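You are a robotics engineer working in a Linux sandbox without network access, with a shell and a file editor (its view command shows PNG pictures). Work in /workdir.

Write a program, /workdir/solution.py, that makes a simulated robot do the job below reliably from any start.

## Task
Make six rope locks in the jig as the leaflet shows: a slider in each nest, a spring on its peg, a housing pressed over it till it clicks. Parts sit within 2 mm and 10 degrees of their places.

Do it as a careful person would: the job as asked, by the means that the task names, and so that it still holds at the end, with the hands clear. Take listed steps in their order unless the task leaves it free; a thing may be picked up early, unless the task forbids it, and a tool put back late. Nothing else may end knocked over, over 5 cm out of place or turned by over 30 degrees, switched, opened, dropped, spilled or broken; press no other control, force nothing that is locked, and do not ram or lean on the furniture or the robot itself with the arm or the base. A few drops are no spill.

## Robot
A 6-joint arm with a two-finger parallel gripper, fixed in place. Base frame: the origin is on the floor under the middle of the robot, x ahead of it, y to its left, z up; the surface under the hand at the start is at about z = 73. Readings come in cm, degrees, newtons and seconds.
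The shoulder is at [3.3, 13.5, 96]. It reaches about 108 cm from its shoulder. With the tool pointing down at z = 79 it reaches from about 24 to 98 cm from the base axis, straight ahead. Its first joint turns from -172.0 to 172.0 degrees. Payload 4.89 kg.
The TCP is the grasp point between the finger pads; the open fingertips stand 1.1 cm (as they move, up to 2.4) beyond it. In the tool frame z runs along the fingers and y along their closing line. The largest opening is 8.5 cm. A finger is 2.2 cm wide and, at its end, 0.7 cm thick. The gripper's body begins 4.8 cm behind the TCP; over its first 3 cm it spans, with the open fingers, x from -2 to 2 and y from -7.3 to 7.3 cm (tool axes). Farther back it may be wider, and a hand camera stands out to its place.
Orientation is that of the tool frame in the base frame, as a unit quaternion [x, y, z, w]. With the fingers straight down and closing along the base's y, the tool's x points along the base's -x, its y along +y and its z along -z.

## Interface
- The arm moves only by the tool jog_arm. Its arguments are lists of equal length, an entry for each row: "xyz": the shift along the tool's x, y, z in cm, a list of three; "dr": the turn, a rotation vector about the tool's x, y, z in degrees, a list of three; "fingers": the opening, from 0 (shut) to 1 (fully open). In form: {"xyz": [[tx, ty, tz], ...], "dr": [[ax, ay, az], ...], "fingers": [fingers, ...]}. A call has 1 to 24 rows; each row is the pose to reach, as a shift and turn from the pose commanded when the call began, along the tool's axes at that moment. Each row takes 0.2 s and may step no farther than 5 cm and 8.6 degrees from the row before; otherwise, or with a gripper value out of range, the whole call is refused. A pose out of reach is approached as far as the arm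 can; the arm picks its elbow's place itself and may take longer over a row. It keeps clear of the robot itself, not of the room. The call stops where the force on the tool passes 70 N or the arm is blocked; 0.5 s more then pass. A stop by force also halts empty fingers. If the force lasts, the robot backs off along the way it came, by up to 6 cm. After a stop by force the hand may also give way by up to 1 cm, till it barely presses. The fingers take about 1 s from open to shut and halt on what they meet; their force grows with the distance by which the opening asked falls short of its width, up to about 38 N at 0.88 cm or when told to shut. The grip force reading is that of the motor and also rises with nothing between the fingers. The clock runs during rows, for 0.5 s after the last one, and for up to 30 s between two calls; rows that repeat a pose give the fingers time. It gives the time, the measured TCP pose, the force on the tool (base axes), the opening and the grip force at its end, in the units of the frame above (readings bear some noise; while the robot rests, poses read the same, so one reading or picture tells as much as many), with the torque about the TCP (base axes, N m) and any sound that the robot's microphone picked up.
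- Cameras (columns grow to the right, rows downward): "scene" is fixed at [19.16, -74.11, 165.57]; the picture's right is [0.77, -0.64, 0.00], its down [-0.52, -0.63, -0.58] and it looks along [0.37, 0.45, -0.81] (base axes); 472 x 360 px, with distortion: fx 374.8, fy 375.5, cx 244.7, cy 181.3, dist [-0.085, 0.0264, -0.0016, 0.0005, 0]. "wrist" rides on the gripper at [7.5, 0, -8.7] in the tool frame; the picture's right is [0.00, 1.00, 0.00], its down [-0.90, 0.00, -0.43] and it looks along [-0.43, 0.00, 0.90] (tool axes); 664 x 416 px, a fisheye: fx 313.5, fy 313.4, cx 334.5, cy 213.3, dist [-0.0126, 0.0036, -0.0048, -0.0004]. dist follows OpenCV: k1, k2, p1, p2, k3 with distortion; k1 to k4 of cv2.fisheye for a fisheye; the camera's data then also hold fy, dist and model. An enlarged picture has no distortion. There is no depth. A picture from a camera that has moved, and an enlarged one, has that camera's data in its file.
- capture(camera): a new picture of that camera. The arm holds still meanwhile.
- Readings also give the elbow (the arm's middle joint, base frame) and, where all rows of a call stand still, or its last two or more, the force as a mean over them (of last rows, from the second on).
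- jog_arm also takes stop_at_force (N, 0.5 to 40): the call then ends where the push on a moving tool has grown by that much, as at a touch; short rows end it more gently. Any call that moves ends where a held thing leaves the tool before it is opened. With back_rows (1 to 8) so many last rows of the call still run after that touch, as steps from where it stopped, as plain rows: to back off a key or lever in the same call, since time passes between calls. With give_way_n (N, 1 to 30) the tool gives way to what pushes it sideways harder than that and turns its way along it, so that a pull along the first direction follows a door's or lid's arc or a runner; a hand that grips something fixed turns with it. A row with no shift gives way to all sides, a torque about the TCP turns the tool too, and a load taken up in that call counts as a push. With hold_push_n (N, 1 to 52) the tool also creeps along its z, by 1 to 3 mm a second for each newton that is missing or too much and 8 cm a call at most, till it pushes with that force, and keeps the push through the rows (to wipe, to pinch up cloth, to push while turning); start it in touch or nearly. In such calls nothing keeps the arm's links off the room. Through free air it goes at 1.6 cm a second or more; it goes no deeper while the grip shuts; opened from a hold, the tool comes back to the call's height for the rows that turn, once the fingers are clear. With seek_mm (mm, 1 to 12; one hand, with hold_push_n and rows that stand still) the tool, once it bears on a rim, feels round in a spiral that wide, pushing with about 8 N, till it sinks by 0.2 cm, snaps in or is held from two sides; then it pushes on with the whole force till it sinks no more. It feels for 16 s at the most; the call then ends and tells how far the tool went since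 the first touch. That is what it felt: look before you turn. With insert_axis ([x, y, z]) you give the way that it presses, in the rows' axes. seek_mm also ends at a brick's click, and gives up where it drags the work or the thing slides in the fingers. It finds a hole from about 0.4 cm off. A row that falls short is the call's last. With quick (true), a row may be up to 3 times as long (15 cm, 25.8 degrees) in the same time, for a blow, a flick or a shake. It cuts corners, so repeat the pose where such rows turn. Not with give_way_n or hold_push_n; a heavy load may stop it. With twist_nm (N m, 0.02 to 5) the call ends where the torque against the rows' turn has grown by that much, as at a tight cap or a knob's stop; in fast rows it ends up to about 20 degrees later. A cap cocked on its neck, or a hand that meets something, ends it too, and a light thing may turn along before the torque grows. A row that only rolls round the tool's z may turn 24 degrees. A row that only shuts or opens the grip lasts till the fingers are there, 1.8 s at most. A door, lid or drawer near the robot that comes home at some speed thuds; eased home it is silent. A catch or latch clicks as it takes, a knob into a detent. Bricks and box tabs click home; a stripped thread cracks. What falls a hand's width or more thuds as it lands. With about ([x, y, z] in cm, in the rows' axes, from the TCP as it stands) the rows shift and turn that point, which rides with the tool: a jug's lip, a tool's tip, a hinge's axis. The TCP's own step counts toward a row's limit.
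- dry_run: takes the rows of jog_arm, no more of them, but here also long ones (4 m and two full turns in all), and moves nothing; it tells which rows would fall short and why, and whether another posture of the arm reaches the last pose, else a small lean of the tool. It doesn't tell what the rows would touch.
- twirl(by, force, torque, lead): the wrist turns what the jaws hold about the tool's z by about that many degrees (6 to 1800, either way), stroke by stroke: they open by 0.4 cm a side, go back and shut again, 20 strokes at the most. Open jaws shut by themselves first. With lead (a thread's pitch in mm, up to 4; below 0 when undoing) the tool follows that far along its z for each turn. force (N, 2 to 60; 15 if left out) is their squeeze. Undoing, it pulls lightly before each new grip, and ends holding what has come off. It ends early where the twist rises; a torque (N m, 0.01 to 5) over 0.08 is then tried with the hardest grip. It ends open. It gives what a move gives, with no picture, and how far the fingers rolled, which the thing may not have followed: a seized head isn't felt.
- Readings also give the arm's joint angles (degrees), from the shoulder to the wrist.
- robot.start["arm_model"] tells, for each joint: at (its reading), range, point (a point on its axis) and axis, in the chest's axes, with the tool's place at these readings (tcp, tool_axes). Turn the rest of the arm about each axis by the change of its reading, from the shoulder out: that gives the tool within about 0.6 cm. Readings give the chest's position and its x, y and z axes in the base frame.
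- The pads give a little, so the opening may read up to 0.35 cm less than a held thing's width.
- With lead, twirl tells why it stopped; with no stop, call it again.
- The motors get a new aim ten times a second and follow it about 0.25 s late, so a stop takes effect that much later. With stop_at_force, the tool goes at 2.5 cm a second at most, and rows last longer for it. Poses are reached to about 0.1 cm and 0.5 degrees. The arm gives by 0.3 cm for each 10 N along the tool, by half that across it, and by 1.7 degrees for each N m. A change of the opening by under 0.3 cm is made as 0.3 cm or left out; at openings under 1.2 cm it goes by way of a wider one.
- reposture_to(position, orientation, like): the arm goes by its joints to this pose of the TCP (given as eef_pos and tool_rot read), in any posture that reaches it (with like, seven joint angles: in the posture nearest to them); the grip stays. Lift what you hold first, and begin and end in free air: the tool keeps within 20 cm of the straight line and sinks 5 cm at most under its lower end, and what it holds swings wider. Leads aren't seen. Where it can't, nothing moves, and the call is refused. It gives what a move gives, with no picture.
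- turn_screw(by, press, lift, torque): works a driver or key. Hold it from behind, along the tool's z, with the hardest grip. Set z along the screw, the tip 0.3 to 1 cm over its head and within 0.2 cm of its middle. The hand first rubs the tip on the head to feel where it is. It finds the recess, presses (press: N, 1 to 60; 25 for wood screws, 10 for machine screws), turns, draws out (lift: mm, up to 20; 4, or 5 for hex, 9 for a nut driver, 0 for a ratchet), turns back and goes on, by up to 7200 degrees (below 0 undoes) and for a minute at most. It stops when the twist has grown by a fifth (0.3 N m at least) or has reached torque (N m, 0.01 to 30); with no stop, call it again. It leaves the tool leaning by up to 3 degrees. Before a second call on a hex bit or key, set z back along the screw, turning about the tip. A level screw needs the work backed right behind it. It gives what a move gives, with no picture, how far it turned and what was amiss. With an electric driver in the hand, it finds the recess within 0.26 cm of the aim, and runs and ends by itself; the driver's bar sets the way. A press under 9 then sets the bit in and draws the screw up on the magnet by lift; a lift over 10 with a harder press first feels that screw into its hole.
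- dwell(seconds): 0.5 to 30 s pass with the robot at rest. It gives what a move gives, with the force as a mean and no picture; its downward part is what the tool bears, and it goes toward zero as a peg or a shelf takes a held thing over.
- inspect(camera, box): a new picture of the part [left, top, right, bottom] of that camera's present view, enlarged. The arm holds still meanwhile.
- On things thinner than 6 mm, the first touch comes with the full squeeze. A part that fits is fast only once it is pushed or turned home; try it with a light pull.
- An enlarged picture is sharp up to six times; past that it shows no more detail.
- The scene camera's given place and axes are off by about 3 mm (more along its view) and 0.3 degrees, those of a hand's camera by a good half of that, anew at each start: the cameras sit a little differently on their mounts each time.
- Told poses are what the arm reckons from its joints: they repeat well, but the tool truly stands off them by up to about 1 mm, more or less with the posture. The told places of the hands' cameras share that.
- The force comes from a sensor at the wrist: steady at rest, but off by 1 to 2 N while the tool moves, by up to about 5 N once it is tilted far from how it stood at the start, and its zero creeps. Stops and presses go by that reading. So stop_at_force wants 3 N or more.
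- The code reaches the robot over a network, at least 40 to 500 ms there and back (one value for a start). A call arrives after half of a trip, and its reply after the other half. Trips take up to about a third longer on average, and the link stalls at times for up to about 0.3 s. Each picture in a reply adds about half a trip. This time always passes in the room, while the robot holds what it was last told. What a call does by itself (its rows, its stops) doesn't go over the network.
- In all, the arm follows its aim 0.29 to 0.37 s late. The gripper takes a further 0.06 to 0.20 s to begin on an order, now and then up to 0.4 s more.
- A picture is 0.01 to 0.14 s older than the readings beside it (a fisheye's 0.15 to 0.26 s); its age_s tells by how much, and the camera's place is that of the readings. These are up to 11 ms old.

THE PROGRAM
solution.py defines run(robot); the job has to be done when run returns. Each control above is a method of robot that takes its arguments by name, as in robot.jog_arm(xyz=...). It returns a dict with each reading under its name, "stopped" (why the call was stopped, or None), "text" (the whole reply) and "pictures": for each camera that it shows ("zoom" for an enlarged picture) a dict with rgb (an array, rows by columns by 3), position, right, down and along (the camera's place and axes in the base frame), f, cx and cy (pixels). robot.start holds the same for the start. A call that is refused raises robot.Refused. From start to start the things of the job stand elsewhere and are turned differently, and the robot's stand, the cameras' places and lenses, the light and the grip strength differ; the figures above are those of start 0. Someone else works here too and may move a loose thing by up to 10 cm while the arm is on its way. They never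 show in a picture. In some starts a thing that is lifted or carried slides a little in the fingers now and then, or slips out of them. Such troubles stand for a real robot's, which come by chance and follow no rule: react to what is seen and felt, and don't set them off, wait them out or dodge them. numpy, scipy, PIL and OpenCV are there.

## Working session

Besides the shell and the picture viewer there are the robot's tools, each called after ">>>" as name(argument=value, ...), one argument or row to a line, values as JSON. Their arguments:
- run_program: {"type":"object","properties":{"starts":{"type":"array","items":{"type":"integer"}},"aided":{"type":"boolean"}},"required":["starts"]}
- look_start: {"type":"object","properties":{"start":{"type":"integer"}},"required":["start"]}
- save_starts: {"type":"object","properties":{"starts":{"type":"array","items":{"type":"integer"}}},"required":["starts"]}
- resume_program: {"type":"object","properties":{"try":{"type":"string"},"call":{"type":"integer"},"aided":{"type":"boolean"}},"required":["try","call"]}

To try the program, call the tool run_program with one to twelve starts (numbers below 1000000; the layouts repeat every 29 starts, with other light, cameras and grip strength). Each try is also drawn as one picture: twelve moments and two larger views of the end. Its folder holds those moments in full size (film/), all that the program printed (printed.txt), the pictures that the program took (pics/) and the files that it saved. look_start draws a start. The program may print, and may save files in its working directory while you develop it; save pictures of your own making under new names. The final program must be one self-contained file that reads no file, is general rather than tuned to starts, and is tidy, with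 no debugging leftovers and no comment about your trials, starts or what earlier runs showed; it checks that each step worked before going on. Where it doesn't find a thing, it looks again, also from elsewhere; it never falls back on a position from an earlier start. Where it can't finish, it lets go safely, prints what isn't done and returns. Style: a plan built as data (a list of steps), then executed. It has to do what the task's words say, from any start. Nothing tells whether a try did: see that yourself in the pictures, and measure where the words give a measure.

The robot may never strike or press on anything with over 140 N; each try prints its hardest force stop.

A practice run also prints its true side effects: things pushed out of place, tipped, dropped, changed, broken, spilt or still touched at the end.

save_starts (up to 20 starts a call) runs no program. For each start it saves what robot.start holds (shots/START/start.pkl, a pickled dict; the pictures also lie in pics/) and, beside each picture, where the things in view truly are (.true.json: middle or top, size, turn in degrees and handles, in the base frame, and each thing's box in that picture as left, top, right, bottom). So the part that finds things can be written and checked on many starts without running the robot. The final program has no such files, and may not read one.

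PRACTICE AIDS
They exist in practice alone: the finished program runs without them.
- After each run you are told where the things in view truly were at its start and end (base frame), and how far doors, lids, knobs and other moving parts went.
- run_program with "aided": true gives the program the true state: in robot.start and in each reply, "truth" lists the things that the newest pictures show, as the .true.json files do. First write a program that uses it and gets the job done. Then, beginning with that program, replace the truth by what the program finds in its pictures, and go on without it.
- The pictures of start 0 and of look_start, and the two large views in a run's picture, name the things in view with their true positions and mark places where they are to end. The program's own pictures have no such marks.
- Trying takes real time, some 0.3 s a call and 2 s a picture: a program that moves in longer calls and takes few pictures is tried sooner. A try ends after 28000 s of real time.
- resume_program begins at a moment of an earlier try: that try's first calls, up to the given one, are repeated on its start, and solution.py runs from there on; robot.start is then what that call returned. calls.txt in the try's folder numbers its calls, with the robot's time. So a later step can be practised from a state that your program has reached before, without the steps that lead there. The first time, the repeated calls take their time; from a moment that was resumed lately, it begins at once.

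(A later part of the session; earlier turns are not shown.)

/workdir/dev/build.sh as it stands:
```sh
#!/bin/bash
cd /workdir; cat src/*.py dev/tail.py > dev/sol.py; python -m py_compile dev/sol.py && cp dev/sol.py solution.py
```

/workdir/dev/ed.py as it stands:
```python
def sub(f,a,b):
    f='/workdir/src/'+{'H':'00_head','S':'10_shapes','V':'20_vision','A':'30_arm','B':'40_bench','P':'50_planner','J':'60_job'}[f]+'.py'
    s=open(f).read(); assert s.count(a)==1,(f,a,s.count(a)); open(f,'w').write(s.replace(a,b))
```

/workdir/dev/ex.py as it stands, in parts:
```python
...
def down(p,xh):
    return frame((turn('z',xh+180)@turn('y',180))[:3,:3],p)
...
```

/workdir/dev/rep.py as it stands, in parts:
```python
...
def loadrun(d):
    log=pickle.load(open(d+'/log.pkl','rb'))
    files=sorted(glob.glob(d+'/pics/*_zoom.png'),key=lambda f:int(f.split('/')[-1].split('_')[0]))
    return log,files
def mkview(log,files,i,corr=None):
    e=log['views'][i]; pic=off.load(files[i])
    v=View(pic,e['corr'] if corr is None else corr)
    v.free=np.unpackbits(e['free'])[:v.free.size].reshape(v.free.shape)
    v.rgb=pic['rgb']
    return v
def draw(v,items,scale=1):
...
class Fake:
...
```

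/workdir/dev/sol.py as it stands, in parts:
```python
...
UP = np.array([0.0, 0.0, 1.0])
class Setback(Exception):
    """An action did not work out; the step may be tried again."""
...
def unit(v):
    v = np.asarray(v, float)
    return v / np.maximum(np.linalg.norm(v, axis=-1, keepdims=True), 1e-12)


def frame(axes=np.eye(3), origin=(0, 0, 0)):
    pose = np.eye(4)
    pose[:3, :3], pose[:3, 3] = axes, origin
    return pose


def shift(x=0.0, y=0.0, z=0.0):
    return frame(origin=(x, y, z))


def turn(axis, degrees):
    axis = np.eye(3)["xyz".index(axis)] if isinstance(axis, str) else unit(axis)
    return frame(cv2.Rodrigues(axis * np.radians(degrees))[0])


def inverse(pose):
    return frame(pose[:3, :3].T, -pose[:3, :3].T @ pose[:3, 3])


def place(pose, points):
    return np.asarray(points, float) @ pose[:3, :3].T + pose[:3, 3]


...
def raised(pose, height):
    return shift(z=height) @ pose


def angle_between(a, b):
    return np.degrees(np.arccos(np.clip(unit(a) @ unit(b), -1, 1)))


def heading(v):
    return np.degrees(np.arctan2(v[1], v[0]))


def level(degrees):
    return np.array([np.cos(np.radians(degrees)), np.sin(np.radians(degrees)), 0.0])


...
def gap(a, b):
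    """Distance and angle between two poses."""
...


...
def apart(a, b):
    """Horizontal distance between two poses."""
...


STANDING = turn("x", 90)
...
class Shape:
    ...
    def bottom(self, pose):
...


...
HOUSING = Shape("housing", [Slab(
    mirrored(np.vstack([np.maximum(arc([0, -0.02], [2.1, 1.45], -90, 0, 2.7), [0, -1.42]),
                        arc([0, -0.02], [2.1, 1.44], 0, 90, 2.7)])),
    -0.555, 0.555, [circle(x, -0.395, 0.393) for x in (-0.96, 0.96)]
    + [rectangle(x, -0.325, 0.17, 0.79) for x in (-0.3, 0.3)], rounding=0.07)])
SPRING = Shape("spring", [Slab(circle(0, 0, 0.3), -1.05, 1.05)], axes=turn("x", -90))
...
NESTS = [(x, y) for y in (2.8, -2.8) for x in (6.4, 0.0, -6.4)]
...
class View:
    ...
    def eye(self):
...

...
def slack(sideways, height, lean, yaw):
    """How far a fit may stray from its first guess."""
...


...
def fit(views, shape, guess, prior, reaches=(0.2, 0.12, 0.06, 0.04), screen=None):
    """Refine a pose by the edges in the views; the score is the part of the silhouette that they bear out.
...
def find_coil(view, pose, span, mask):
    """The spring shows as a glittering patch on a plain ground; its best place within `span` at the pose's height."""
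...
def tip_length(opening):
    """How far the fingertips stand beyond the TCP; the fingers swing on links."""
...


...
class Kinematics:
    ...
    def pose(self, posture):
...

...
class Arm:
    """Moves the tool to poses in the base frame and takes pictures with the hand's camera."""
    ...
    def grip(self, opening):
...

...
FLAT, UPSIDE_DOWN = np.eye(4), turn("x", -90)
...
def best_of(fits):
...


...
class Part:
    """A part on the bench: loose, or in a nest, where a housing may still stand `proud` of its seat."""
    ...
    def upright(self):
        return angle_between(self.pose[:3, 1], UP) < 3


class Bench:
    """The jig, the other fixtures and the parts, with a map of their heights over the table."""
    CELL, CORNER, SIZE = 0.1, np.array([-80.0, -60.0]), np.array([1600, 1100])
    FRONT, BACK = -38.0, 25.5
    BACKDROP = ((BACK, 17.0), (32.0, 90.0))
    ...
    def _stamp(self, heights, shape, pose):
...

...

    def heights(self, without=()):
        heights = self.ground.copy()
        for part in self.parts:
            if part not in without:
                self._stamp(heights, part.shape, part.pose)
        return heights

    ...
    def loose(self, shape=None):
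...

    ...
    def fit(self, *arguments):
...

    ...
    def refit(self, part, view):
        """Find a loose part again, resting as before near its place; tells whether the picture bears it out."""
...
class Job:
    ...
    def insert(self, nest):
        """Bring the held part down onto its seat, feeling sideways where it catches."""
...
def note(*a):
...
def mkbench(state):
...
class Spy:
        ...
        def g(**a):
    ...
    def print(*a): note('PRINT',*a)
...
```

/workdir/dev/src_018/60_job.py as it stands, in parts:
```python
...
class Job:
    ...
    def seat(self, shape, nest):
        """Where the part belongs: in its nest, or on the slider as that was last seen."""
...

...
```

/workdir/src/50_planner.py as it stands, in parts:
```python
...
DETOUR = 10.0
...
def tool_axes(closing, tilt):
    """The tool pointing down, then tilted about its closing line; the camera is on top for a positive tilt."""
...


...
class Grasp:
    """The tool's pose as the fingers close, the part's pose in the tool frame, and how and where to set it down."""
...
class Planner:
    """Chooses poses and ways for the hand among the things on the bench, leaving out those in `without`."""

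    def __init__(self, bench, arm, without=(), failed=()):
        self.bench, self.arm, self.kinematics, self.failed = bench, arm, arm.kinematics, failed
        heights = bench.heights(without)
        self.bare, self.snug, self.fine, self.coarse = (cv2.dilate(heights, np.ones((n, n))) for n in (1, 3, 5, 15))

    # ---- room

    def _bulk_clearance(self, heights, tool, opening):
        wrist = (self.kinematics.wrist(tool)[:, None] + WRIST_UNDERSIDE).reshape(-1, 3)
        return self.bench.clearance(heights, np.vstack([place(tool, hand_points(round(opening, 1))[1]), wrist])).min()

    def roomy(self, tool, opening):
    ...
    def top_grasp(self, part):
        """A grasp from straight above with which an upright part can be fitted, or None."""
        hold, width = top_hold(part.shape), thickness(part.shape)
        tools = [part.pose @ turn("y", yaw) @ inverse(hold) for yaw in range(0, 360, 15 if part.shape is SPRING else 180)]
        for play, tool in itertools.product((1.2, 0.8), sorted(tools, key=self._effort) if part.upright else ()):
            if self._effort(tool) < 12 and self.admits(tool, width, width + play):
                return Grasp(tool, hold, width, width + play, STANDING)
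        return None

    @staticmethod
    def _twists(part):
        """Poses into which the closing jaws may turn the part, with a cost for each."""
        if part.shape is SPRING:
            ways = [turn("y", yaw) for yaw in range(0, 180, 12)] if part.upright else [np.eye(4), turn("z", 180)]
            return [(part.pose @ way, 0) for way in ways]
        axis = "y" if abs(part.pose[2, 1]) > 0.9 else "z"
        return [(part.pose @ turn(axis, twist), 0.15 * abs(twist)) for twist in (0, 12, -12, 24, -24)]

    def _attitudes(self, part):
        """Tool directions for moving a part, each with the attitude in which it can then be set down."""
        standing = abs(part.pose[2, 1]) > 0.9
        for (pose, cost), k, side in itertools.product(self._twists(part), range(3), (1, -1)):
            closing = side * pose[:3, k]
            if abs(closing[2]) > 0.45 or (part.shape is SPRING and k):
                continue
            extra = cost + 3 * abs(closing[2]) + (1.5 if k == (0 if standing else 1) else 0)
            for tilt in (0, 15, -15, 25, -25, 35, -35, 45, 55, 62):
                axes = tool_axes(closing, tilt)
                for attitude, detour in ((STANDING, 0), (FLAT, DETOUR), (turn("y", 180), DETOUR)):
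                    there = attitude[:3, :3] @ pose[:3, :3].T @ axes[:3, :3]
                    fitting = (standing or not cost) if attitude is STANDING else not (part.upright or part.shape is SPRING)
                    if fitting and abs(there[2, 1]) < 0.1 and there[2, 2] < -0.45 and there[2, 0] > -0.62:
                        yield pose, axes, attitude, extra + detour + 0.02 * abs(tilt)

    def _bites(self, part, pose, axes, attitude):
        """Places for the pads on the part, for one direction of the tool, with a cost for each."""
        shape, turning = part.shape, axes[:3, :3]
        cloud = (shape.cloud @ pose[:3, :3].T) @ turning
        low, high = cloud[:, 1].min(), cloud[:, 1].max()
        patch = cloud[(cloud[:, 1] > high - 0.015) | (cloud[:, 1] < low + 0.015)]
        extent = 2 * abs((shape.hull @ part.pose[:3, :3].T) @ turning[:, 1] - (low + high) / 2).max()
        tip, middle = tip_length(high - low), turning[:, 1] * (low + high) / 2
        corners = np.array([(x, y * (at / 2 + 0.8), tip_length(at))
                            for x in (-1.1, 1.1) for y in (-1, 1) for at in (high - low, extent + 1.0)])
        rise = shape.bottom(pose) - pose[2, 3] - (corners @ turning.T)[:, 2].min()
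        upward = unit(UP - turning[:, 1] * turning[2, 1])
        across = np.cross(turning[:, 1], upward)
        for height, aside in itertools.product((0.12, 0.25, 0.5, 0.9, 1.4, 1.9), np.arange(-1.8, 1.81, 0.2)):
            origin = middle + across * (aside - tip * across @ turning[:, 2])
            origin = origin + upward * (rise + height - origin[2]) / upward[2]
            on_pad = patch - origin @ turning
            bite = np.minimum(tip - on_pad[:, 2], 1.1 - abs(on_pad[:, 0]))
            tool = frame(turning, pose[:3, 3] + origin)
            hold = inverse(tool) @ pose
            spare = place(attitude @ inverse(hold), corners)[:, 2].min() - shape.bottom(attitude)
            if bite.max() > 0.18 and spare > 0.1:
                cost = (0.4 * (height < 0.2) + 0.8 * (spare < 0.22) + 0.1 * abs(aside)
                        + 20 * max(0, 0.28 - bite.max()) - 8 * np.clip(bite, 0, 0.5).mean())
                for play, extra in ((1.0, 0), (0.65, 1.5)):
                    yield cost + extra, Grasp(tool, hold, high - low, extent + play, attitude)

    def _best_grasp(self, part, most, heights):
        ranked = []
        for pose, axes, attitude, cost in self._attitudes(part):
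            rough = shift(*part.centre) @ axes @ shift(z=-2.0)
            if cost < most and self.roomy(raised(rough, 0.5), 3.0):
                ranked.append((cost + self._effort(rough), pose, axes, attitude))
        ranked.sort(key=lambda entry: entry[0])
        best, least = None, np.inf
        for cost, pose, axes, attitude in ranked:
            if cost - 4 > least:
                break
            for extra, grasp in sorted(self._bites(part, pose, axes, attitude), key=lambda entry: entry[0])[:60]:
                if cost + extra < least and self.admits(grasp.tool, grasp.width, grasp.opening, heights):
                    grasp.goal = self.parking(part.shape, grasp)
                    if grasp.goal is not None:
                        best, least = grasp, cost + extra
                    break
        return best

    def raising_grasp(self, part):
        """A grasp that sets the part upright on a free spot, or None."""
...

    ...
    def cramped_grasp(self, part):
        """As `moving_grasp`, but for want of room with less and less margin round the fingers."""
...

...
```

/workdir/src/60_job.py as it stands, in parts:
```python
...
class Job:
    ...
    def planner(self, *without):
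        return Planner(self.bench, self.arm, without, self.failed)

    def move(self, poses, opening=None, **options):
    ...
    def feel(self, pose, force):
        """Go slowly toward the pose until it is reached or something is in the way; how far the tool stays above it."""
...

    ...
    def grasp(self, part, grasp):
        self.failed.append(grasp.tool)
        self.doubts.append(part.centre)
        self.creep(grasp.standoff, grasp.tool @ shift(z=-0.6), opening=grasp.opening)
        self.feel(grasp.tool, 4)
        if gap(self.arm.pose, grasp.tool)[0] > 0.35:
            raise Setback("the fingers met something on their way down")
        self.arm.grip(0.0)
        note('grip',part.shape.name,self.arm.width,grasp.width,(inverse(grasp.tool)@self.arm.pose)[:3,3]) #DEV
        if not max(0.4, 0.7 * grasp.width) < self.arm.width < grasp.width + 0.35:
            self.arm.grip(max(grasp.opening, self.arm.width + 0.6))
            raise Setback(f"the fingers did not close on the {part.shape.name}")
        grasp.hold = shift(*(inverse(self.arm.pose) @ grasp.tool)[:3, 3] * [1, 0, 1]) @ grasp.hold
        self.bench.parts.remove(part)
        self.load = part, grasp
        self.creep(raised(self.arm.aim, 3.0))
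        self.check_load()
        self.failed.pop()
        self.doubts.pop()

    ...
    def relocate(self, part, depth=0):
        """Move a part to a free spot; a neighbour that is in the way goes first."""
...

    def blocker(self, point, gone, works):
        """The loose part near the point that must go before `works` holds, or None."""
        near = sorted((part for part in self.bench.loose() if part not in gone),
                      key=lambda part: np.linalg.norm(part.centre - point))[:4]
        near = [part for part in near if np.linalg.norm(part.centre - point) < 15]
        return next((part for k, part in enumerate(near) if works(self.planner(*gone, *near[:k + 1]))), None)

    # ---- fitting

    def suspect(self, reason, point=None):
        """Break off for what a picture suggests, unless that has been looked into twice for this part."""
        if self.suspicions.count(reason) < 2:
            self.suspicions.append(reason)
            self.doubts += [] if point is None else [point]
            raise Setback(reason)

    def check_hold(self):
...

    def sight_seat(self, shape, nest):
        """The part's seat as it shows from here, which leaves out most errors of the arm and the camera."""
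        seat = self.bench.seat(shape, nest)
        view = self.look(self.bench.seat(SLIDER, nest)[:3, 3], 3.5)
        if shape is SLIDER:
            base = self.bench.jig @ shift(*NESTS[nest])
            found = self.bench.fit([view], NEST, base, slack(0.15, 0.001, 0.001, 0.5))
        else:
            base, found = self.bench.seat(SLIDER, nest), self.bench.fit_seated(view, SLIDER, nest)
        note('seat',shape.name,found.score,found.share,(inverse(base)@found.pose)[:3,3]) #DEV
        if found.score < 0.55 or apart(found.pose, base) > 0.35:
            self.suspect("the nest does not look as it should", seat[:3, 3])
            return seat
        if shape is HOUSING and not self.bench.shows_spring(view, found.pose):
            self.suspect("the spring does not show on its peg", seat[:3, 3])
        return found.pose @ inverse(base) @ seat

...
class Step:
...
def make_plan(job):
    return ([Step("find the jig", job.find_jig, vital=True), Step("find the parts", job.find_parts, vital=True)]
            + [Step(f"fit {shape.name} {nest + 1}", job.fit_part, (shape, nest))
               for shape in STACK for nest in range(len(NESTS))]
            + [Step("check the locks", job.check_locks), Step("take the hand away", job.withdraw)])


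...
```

View /workdir/dev/o.png

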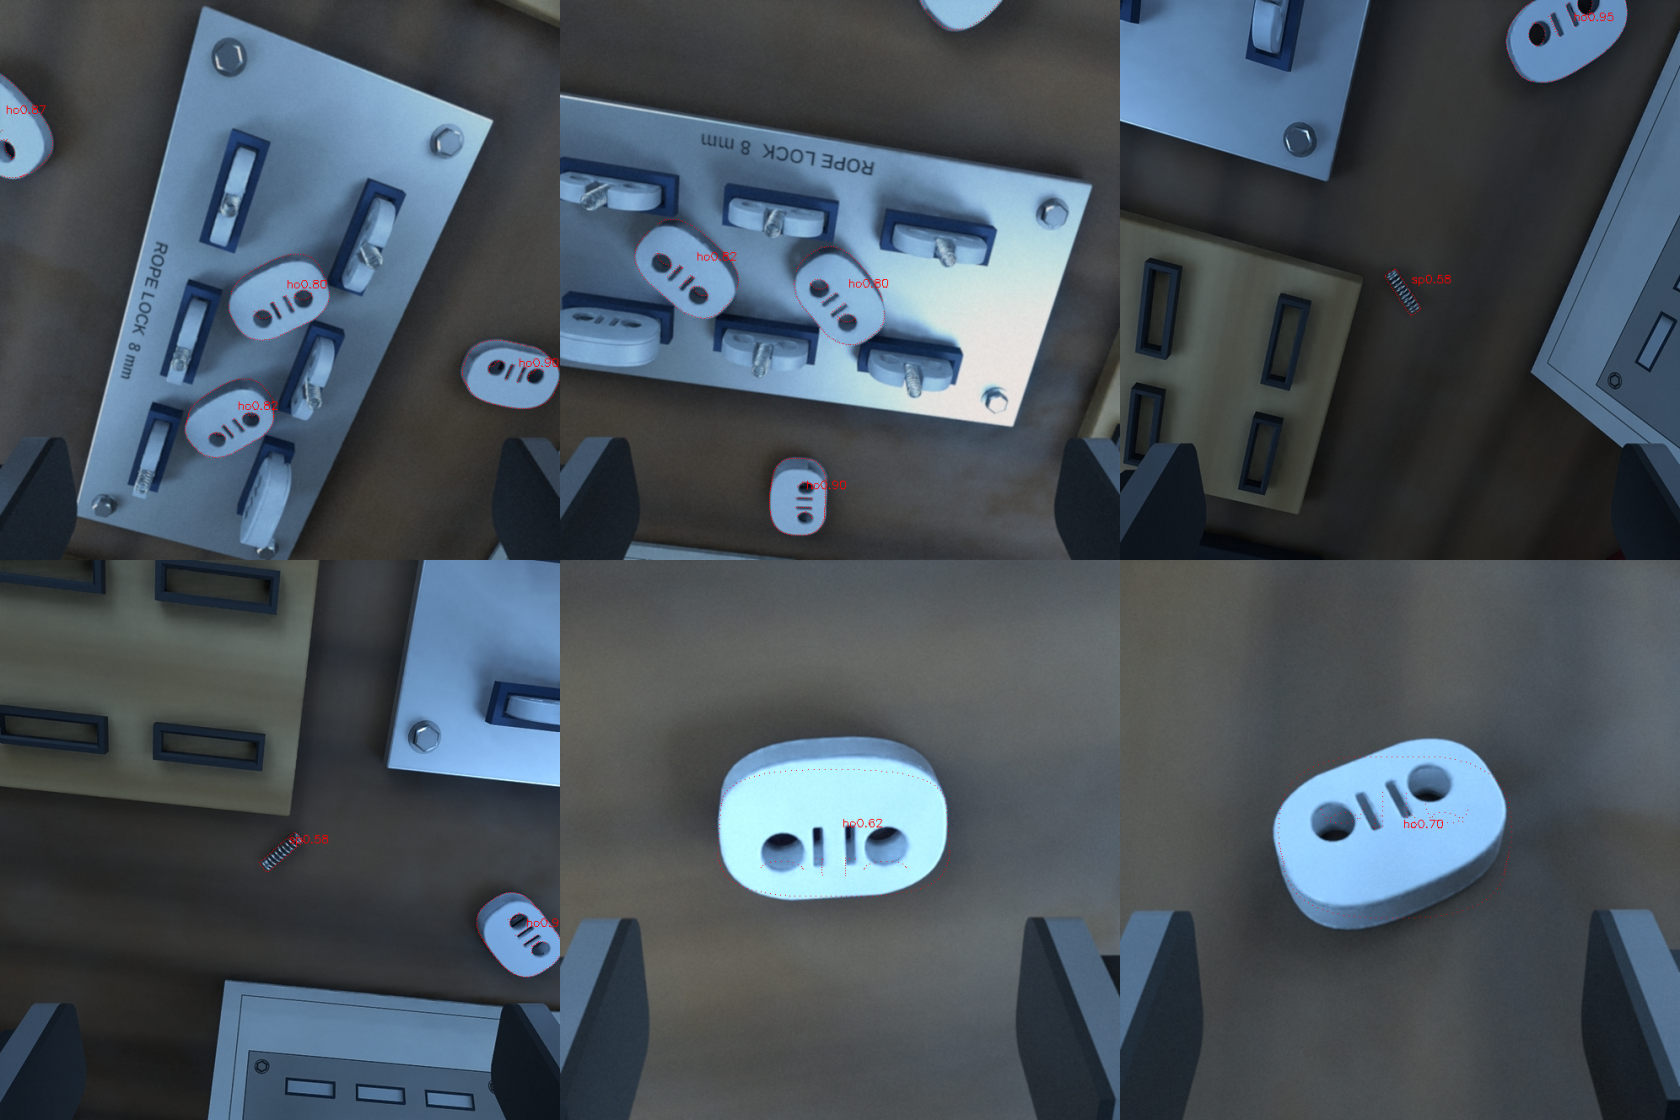

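```bash
cd /workdir/dev; cat > tr.py <<'E'
from rep import *
# usage: tr.py run kind c0 c1 : moving things of that kind, with the tool
run,kind,c0,c1=sys.argv[1],sys.argv[2],int(sys.argv[3]),int(sys.argv[4])
log,_=loadrun('/workdir/runs/'+run); M={m[0]:m for m in log['moves']}; last=None
for c,t in log['truth']:
    s={(tuple(x['centre']),x['yaw'],x['tilt']) for x in t if kind in x['name'] and 'rope' in x['name']}
    if c0<=c<=c1:
        new=[x for x in s if x[0] not in seen]
        if new or c in M and M[c][6]: print(c,new,c in M and (np.array(M[c][2]),M[c][4],(M[c][6] or '')[:44]))
    seen=({x[0] for x in s}|seen) if last else {x[0] for x in s}; last=True
E
python tr.py 020_start5 spring 268 284; python tr.py 020_start6 spring 194 210; python tr.py 020_start2 spring 318 352; echo; python tr.py 020_start5 slider 66 76;  python tr.py 020_start5 slider 135 143; python tr.py 020_start5 slider 195 228; python tr.py 020_start2 slider 160 168;  python tr.py 020_start2 housing 482 492
```

```text
273 [((74.4, -49.3, 77.1), 87.0, 1)] (array([ 74.46, -49.26,  79.86]), 0.6, '')
274 [((73.1, -45.0, 73.3), 48.0, 90)] (array([ 71.81, -42.23,  82.98]), 0.0, 'stopped in row 9: the held thing left the to')
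194 [((73.7, -22.6, 79.7), 2.0, 0)] (array([ 73.71, -22.69,  82.58]), 0.61, '')
197 [((70.8, -22.6, 79.7), 2.0, 0)] False
198 [((70.8, -22.6, 78.2), 2.0, 0)] (array([ 70.81, -22.62,  81.  ]), 0.61, '')
199 [((70.9, -22.6, 76.4), 9.0, 0)] (array([ 70.85, -22.64,  79.95]), 0.0, 'stopped in row 9: the held thing left the to')
200 [((70.8, -22.6, 76.4), 9.0, 0)] (array([ 70.83, -22.6 ,  81.03]), 0.0, 'stopped in row 3: the held thing left the to')
320 [((53.0, -36.9, 74.0), 177.0, 1)] (array([ 52.93, -37.01,  76.84]), 0.56, '')
321 [((52.9, -36.9, 77.1), 177.0, 1)] (array([ 52.93, -37.01,  79.85]), 0.56, '')
322 [((68.2, -22.7, 79.7), -123.0, 1)] (array([ 68.25, -22.76,  82.49]), 0.56, '')
325 [((65.2, -22.6, 79.7), -123.0, 0)] False
326 [((65.2, -22.7, 82.7), -123.0, 0)] (array([ 65.25, -22.73,  85.48]), 0.56, '')
327 [((52.9, -37.0, 77.1), 177.0, 1)] (array([ 52.93, -37.09,  79.84]), 0.56, '')
328 [((53.0, -37.0, 74.7), 177.0, 1)] (array([ 52.96, -37.1 ,  77.54]), 0.56, '')
329 [] (array([ 52.95, -37.07,  76.85]), 0.56, 'stopped in row 8: the force on the tool chan')
342 [((68.2, -22.6, 79.6), 176.0, 1)] (array([ 68.22, -22.66,  82.43]), 0.59, '')
345 [((65.2, -22.6, 79.6), 176.0, 1)] False
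346 [((65.2, -22.6, 82.7), 176.0, 1)] (array([ 65.23, -22.71,  85.52]), 0.59, '')
347 [((53.0, -36.9, 77.0), 116.0, 1)] (array([ 52.99, -37.04,  79.89]), 0.59, '')
349 [] (array([ 52.98, -37.05,  76.9 ]), 0.59, 'stopped in row 8: the force on the tool chan')

70 [((46.3, -28.4, 77.3), -13.0, 1)] (array([ 46.31, -28.39,  79.85]), 0.65, '')
71 [((63.0, -26.4, 75.3), -81.0, 0)] (array([ 65.78, -25.61,  82.58]), 0.0, 'stopped in row 18: the held thing left the t')
138 [((51.9, -24.9, 77.3), -120.0, 1)] (array([ 51.88, -24.9 ,  79.79]), 0.65, '')
139 [((55.2, -29.4, 73.4), 177.0, 89)] (array([ 55.98, -28.42,  82.95]), 0.0, 'stopped in row 15: the held thing left the t')
140 [((55.2, -29.3, 73.3), 177.0, 90)] (array([ 55.98, -28.45,  85.96]), 0.0, '')
195 [] (array([ 51.68, -33.48,  75.59]), 3.67, 'stopped in row 8: the force on the tool chan')
209 [((52.6, -31.6, 73.3), 134.0, 90)] (array([ 51.23, -33.74,  75.72]), 0.0, 'stopped in row 1: the held thing left the to')
222 [((52.6, -31.6, 76.3), 134.0, 90)] (array([ 51.74, -32.29,  78.66]), 3.52, '')
223 [((53.6, -32.5, 73.3), -173.0, 90)] (array([ 51.6 , -32.56,  83.  ]), 0.0, 'stopped in row 6: the held thing left the to')
162 [((53.0, -37.0, 76.4), -30.0, 90)] (array([ 52.22, -38.42,  78.52]), 3.56, '')
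163 [((52.7, -36.0, 80.5), 4.0, 50)] (array([ 52.03, -35.82,  83.05]), 3.56, '')
164 [((54.1, -44.2, 73.3), 31.0, 90)] (array([ 52.22, -36.01,  83.05]), 0.0, 'stopped in row 4: the held thing left the to')
487 [((57.0, -31.2, 74.4), 169.0, 39)] (array([ 58.35, -33.41,  83.04]), 0.0, 'stopped in row 11: the held thing left the t')
488 [((57.2, -31.1, 73.6), 167.0, 90)] (array([ 58.34, -33.37,  86.04]), 0.0, '')
```

```bash
cd /workdir/dev; grep -E " c(19[0-9]|2[0-3][0-9]) " ../runs/020_start5/notes.txt | cut -c1-110; grep -E "hold spring" ../runs/020_start2/notes.txt; cat > v7.py <<'E'
from rep import *
log,files=loadrun('/workdir/runs/020_start5'); M={m[0]:m for m in log['moves']}; T=dict(log['truth'])
for i in (54,57):
    e=log['views'][i]; B=mkbench(e['state']); v=mkview(log,files,i)
    p=min(B.parts,key=lambda p:np.linalg.norm(p.centre-e['point'])); B.refit(p,v)
    m=M[e['call']+2]; tool=frame(Rotation.from_quat(m[3]).as_matrix(),m[2]); tip=tip_length(3.6)
    c=place(tool,[[x,0,tip] for x in (-1.1,1.1)])
    print(i,p.centre,heading(p.pose[:3,0]),[(x['centre'],x['yaw']) for x in T[e['call']] if 'slid' in x['name'] and x['centre'][2]<74 and 'rope' in x['name']],'corners',place(inverse(p.pose),c).ravel(),c[:,2]-B.table,'toolz',p.pose[:3,:3].T@tool[:3,2],m[5])
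E
python v7.py; python - <<'E'
import sys; sys.path.insert(0,'/workdir/dev')
from rep import *
log,files=loadrun('/workdir/runs/020_start2'); ims=[]
for i,e in enumerate(log['views']):
    if e['tag']=='check_hold' and e['load'][0]=='spring' and i>=72:
        v=mkview(log,files,i); pose=e['tool']@e['load'][1]; f=find_coil(v,pose,0.8,v.free); print(i,f.score,apart(f.pose,pose))
        ims.append(cv2.resize(draw(v,[(SPRING,pose),(SPRING,f.pose,(0,255,0))]),(480,480),interpolation=cv2.INTER_AREA))
cv2.imwrite('/workdir/dev/o.png',np.hstack(ims[:3]))
E
```

```text
 414s c191 v50 grip slider 3.67 3.60 [-0.01 -0.04 0.01]
 424s c195 v50 set slider 0.05
 429s c199 v51 refit slider 0.44 1.00 0.19
 429s c199 v51 PRINT fit slider 6: the slider is not as it was seen before
 442s c206 v54 refit slider 0.92 1.00 0.06
 446s c209 v54 grip slider 0.00 3.60 [-0.01 -0.04 -0.10]
 447s c210 v54 PRINT fit slider 6: the fingers did not close on the slider
 461s c218 v57 refit slider 0.93 1.00 0.05
 466s c221 v57 grip slider 3.52 3.60 [0.01 -0.00 -0.04]
 469s c223 v57 PRINT fit slider 6: the move ended early: stopped in row 6: the held thing left the tool; the c
 484s c230 v60 refit slider 0.93 1.00 0.03
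 488s c233 v60 grip slider 3.60 3.60 [-0.02 0.01 0.02]
 499s c238 v60 set slider -0.00
 440s c217 v54 hold spring 0.68 [-0.03 0.01 -0.00]
 461s c232 v58 hold spring 0.65 [0.07 -0.04 0.00]
 485s c247 v62 hold spring 0.66 [-0.01 -0.04 0.00]
 529s c273 v67 hold spring 0.56 [0.07 0.00 0.00]
 574s c299 v72 hold spring 0.59 [-0.04 0.01 0.00]
 619s c325 v77 hold spring 0.44 [0.35 -0.03 -0.00]
 651s c345 v82 hold spring 0.45 [0.34 0.02 -0.00]
 687s c365 v87 hold spring 0.48 [0.30 0.05 0.00]
54 [ 51.99 -32.84  73.3 ] 137.84242197047132 [([52.0, -33.0, 73.3], 138.0)] corners [ 0.01 -1.07  1.08 -0.    0.73 -0.19] [1.41 0.14] toolz [ 0.   -0.58 -0.82] [0.3, 0.8, -0.3]
57 [ 52.59 -31.49  73.3 ] 133.6392774935259 [([52.6, -31.6, 73.3], 134.0)] corners [ 0.   -1.07  1.06 -0.01  0.73 -0.2 ] [1.39 0.13] toolz [ 0.   -0.57 -0.82] [0.5, 1.0, -0.4]
72 0.5851896 0.04566906107683276
77 0.44093087 0.3549131392490007
82 0.45194027 0.34302347846494846
87 0.48292005 0.30218305154884095
```

View /workdir/dev/o.png

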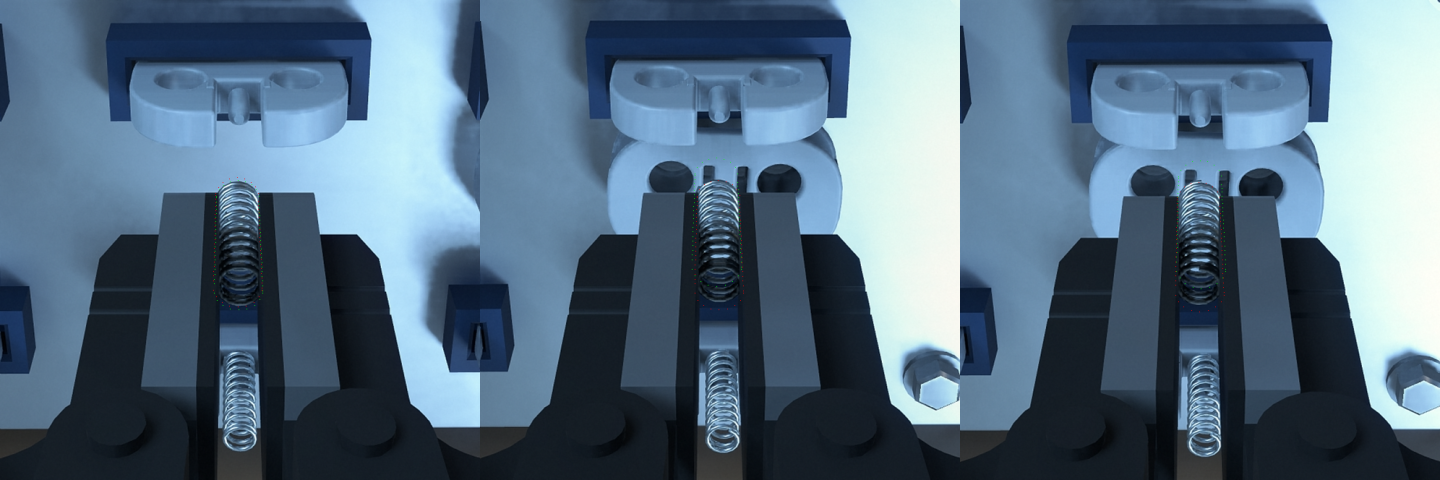

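```bash
cd /workdir/dev; python - <<'E'
from ed import sub
s=open('/workdir/src/50_planner.py').read()
a=s.index("    @staticmethod\n    def _twists"); b=s.index("    def _best_grasp(")
sub('P',s[a:b],'''    @staticmethod
    def _closings(part):
        """Closing lines in the part's frame, each with the pose into which the jaws turn the part, and a cost."""
        x, y, z = np.eye(3)
        twists = [(part.pose @ turn("y" if part.standing else "z", twist), 0.15 * abs(twist))
                  for twist in (0, 12, -12, 24, -24)]
        if part.shape is SPRING and part.standing:
            return [(x, part.pose @ turn("y", yaw), 0) for yaw in range(0, 180, 12)]
        if part.shape is SPRING:
            return ([(x, pose @ turn("z", yaw), cost) for pose, cost in twists for yaw in (0, 180)]
                    + [(y, part.pose, DETOUR)])
        if part.standing:
            return [(line, pose, cost + extra) for pose, cost in twists for line, extra in ((z, 0), (x, 1.5))]
        return [(z, part.pose, 0)] + [(level(angle), part.pose, 0 if angle == 0 else 1.5 if angle == 90 else 2.5)
                                      for angle in range(0, 180, 15)]

    def _attitudes(self, part):
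        """Tool directions for moving a part, each with the attitude in which it can then be set down."""
        endings = [(STANDING, 0)] + ([] if part.upright else [(FLAT, DETOUR), (turn("y", 180), DETOUR)])
        for (line, pose, cost), side in itertools.product(self._closings(part), (1, -1)):
            closing = side * pose[:3, :3] @ line
            for tilt in (0, 15, -15, 25, -25, 35, -35, 45, 55, 62) if abs(closing[2]) < 0.45 else ():
                axes = tool_axes(closing, tilt)
                for attitude, detour in endings:
                    there = attitude[:3, :3] @ pose[:3, :3].T @ axes[:3, :3]
                    if abs(there[2, 1]) < 0.1 and there[2, 2] < -0.45 and there[2, 0] > -0.62:
                        yield pose, axes, attitude, cost + detour + 3 * abs(closing[2]) + 0.02 * abs(tilt)

    def _bites(self, part, pose, axes, attitude):
        """Places for the pads on the part, for one direction of the tool, with a cost for each."""
        shape, turning = part.shape, axes[:3, :3]
        cloud = (shape.cloud @ pose[:3, :3].T) @ turning
        low, high = cloud[:, 1].min(), cloud[:, 1].max()
        patches = cloud[cloud[:, 1] > high - 0.015], cloud[cloud[:, 1] < low + 0.015]
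        cores = [(patch + patch.mean(0)) / 2 for patch in patches]
        extent = 2 * abs((shape.hull @ part.pose[:3, :3].T) @ turning[:, 1] - (low + high) / 2).max()
        tip, middle = tip_length(high - low), turning[:, 1] * (low + high) / 2
        corners = np.array([(x, y * (at / 2 + 0.8), tip_length(at))
                            for x in (-1.1, 1.1) for y in (-1, 1) for at in (high - low, extent + 1.0)])
        rise = shape.bottom(pose) - pose[2, 3] - (corners @ turning.T)[:, 2].min()
        upward = unit(UP - turning[:, 1] * turning[2, 1])
        across = np.cross(turning[:, 1], upward)
        for height, aside in itertools.product((0.12, 0.25, 0.5, 0.9, 1.4, 1.9), np.arange(-1.8, 1.81, 0.15)):
            origin = middle + across * (aside - tip * across @ turning[:, 2])
            origin = origin + upward * (rise + height - origin[2]) / upward[2]
            on_pads = [core - origin @ turning for core in cores]
            bite = min((np.minimum(tip - on_pad[:, 2], 1.1 - abs(on_pad[:, 0])) for on_pad in on_pads), key=np.max)
            tool = frame(turning, pose[:3, 3] + origin)
            hold = inverse(tool) @ pose
            spare = place(attitude @ inverse(hold), corners)[:, 2].min() - shape.bottom(attitude)
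            if bite.max() > 0.1 and spare > 0.1:
                cost = (0.4 * (height < 0.2) + 0.5 * (spare < 0.22) + 0.1 * abs(aside)
                        + 12 * max(0, 0.3 - bite.max()) - 8 * np.clip(bite, 0, 0.5).mean())
                for play, extra in ((1.0, 0), (0.65, 1.5)):
                    yield cost + extra, Grasp(tool, hold, high - low, extent + play, attitude)

''')
sub('P','''    """Chooses poses and ways for the hand among the things on the bench, leaving out those in `without`."""

    def __init__(self, bench, arm, without=(), failed=()):
        self.bench, self.arm, self.kinematics, self.failed = bench, arm, arm.kinematics, failed
        heights = bench.heights(without)
''','''    """Chooses poses and ways for the hand among the bench's fixtures and the given parts."""

    def __init__(self, bench, arm, parts, failed):
        self.bench, self.arm, self.kinematics, self.failed = bench, arm, arm.kinematics, failed
        heights = bench.heights(parts)
''')
sub('B','''    def heights(self, without=()):
        heights = self.ground.copy()
        for part in self.parts:
            if part not in without:
                self._stamp(heights, part.shape, part.pose)
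''','''    def heights(self, parts):
        heights = self.ground.copy()
        for part in parts:
            self._stamp(heights, part.shape, part.pose)
''')
sub('B','''        return angle_between(self.pose[:3, 1], UP) < 3
''','''        return angle_between(self.pose[:3, 1], UP) < 3

    @property
    def standing(self):
        """Whether it stands on its edge or end, roughly, and either way up."""
        return abs(self.pose[2, 1]) > 0.9
''')
sub('J','''        return Planner(self.bench, self.arm, without, self.failed)
''','''        return Planner(self.bench, self.arm, [part for part in self.bench.parts if part not in without], self.failed)
''')
sub('J','''        self.feel(grasp.tool, 4)
        if gap(self.arm.pose, grasp.tool)[0] > 0.35:
            raise Setback("the fingers met something on their way down")
        self.arm.grip(0.0)
''','''        lying_spring = part.shape is SPRING and not part.standing
        self.feel(raised(grasp.tool, -0.15 * lying_spring), 3 if lying_spring else 4)
        if gap(self.arm.pose, grasp.tool)[0] > 0.35:
            raise Setback("the fingers met something on their way down")
        by_the_ends = lying_spring and grasp.width > 1.5
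        self.arm.grip(grasp.width - 0.45 if by_the_ends else 0.0)
''')
s=open('/workdir/src/60_job.py').read()
a=s.index("        if part.shape is SPRING:\n            found = find_coil(view, pose, 0.8"); b=s.index("    def sight_seat(")
sub('J',s[a:b],'''        if part.shape is SPRING:
            fits = [find_coil(view, pose, span, view.free) for span in (0.1, 0.8)]
        else:
            fits = [fit([view], part.shape, pose @ shift(x=along), slack(0.2, 0.001, 0.5, 0.5))
                    for along in (0, -0.3, 0.3, -0.6, 0.6)]
        found = best_of(fits) if best_of(fits).score > fits[0].score + 0.07 else fits[0]
        note('hold',part.shape.name,fits[0].score,best_of(fits).score,(inverse(self.arm.pose)@found.pose)[:3,3]-grasp.hold[:3,3]) #DEV
        if apart(found.pose, pose) > 0.22:
            self.suspect(f"the {part.shape.name} has slid in the fingers")

''')
sub('J','''    # ---- fitting
''','''    def clear_jig(self):
        """Move away the parts that would be hemmed in once the nests are full."""
        locks = [Part(HOUSING, self.bench.seat(HOUSING, nest)) for nest in range(len(NESTS))]
        for _ in range(12):
            among_locks = Planner(self.bench, self.arm, locks, [])
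            hemmed = [part for part in self.bench.loose()
                      if min(apart(part.pose, lock.pose) for lock in locks) < 7 and not among_locks.top_grasp(part)]
            if not hemmed:
                return
            self.relocate(next((part for part in hemmed if self.planner(part).raising_grasp(part)), hemmed[0]))
        raise Setback("parts still lie about the nests")

    # ---- fitting
''')
sub('J','''    return ([Step("find the jig", job.find_jig, vital=True), Step("find the parts", job.find_parts, vital=True)]
''','''    return ([Step("find the jig", job.find_jig, vital=True),
             Step("find the parts", job.find_parts, vital=True),
             Step("clear the jig", job.clear_jig)]
''')
E
cd ..; bash dev/build.sh; cd dev; cat > plan.py <<'E'
from rep import *
def desc(g):
    if g is None: return 'NONE'
    t=lambda T:np.degrees(np.arctan2(T[2,0],-T[2,2]))
    return f"t{t(g.tool):.0f}>{t(g.goal@inverse(g.hold)):.0f}{'U' if g.goal[2,1]>.9 else 'F'} w{g.width:.1f}/{g.opening:.1f}"
if __name__=='__main__':
  for a in sys.argv[1:]:
    run,i=a.split(':'); log,_=loadrun('/workdir/runs/'+run); e=log['views'][int(i)]
    B=mkbench(e['state']); arm=Arm(Fake(int(run.split('start')[1]))); arm.aim=e['tool']; out=[]; t0=time.time()
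    for p in B.loose():
        P=Planner(B,arm,[o for o in B.parts if o is not p],[])
        if P.top_grasp(p): continue
        t1=time.time(); g=P.cramped_grasp(p); out.append(f"{p.shape.name[:2]}{angle_between(p.pose[:3,1],UP):.0f}:{desc(g)}"+(f"[{time.time()-t1:.0f}s]" if time.time()-t1>2.5 else ''))
    print(a,f'{time.time()-t0:.0f}s',' | '.join(out))
E
python plan.py 020_start4:71 020_start5:91 020_start5:54 020_start2:16 020_start2:43 020_start7:16 020_start8:16 019_start3:17 018_start0:32
```

```text
020_start4:71 2s ho90:t-0>0F w2.8/3.8 | ho90:t-0>0F w4.1/5.1 | ho90:t0>0F w3.9/4.9 | ho90:t0>0F w4.2/5.2 | ho90:t0>0F w4.2/5.2
020_start5:91 2s ho90:t-35>55U w4.2/5.2 | ho90:t55>-35U w4.2/5.2 | ho90:t0>0F w4.2/5.2 | ho90:t0>0F w4.2/5.2 | ho90:t0>0F w4.2/5.2 | ho90:t-15>-15F w4.2/5.2 | sp90:t0>-0F w0.6/1.6
020_start5:54 2s ho90:t-15>-15F w4.2/5.2 | ho90:t-35>55U w4.2/5.2 | ho90:t55>-35U w4.2/5.2 | ho90:t0>0F w4.2/5.2 | sp0:t-15>-15U w0.6/1.6 | sp0:t-15>-15U w0.6/1.6 | ho90:t-35>55U w4.2/5.2 | ho90:t0>0F w4.2/5.2 | sl90:t55>-35U w3.6/4.6
020_start2:16 4s sl90:t0>0F w2.6/3.6 | ho90:t0>0F w4.2/5.2 | ho90:t-35>55U w4.2/5.2 | ho90:t-35>55U w4.2/5.2 | sl79:t-35>-24F w3.6/4.6 | ho90:t-35>55U w4.2/5.2 | ho90:t0>-0F w4.2/5.2 | ho90:t55>-35U w4.2/5.2 | sp0:t-25>-25U w0.6/1.6 | sp0:t-25>-25U w0.6/1.6 | sp0:t-15>-15U w0.6/1.6
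020_start2:43 2s ho90:t0>-0F w4.2/5.2 | ho90:t-35>55U w4.2/5.2 | ho90:t-35>55U w4.2/5.2 | ho90:t-35>55U w4.2/5.2 | ho90:t-35>55U w4.2/5.2 | ho90:t55>-35U w4.2/5.2 | sp0:t25>25U w0.6/1.6 | sp0:t25>25U w0.6/1.6 | sp0:t15>15U w0.6/1.6 | sl90:t55>-35U w3.6/4.6
020_start7:16 4s ho90:t0>0F w4.1/5.1 | ho90:t-35>55U w4.2/5.2 | ho90:t55>55F w4.2/5.2 | ho90:t-35>55U w4.2/5.2 | ho90:t-35>55U w4.2/5.2 | sl0:t55>55U w0.7/1.7 | sl0:t-15>-15U w3.6/4.6 | ho57:t0>57U w4.2/5.2 | sp0:t-25>-25U w0.6/1.6 | sp0:t-15>-15U w0.6/1.6 | sp0:t-15>-15U w0.6/1.6
020_start8:16 2s ho90:t0>-0F w4.2/5.2 | ho90:t55>-35U w4.2/5.2 | ho90:t0>-0F w4.2/5.2 | ho90:t-35>55U w4.2/5.2 | ho90:t0>-0F w4.2/5.2 | ho136:t-35>11F w4.2/5.2 | sp0:t-15>-15U w0.6/1.6 | sp0:t0>-0U w0.6/1.6 | sp0:t0>-0U w0.6/1.6
019_start3:17 3s ho90:t-0>0F w4.2/5.2 | ho110:t-0>-20F w4.2/5.2 | ho90:t0>-0F w2.8/3.8 | ho90:t-35>55U w4.2/5.2 | sl0:t55>55U w3.6/4.3 | sl0:t-35>-35U w3.6/4.6 | ho90:t-35>55U w4.2/5.2 | ho90:t55>-35U w4.2/5.2 | sp0:t-15>-15U w0.6/1.6
018_start0:32 3s ho90:t0>0F w4.2/5.2 | ho90:t-35>55U w4.2/5.2 | ho90:t-35>55U w4.2/5.2 | ho90:t0>0F w4.2/5.2 | ho90:t55>-35U w4.2/5.2 | sl90:t-0>0F w3.3/4.3 | ho90:t-25>-25F w4.2/5.2 | sl90:t55>-35U w3.6/4.6
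```

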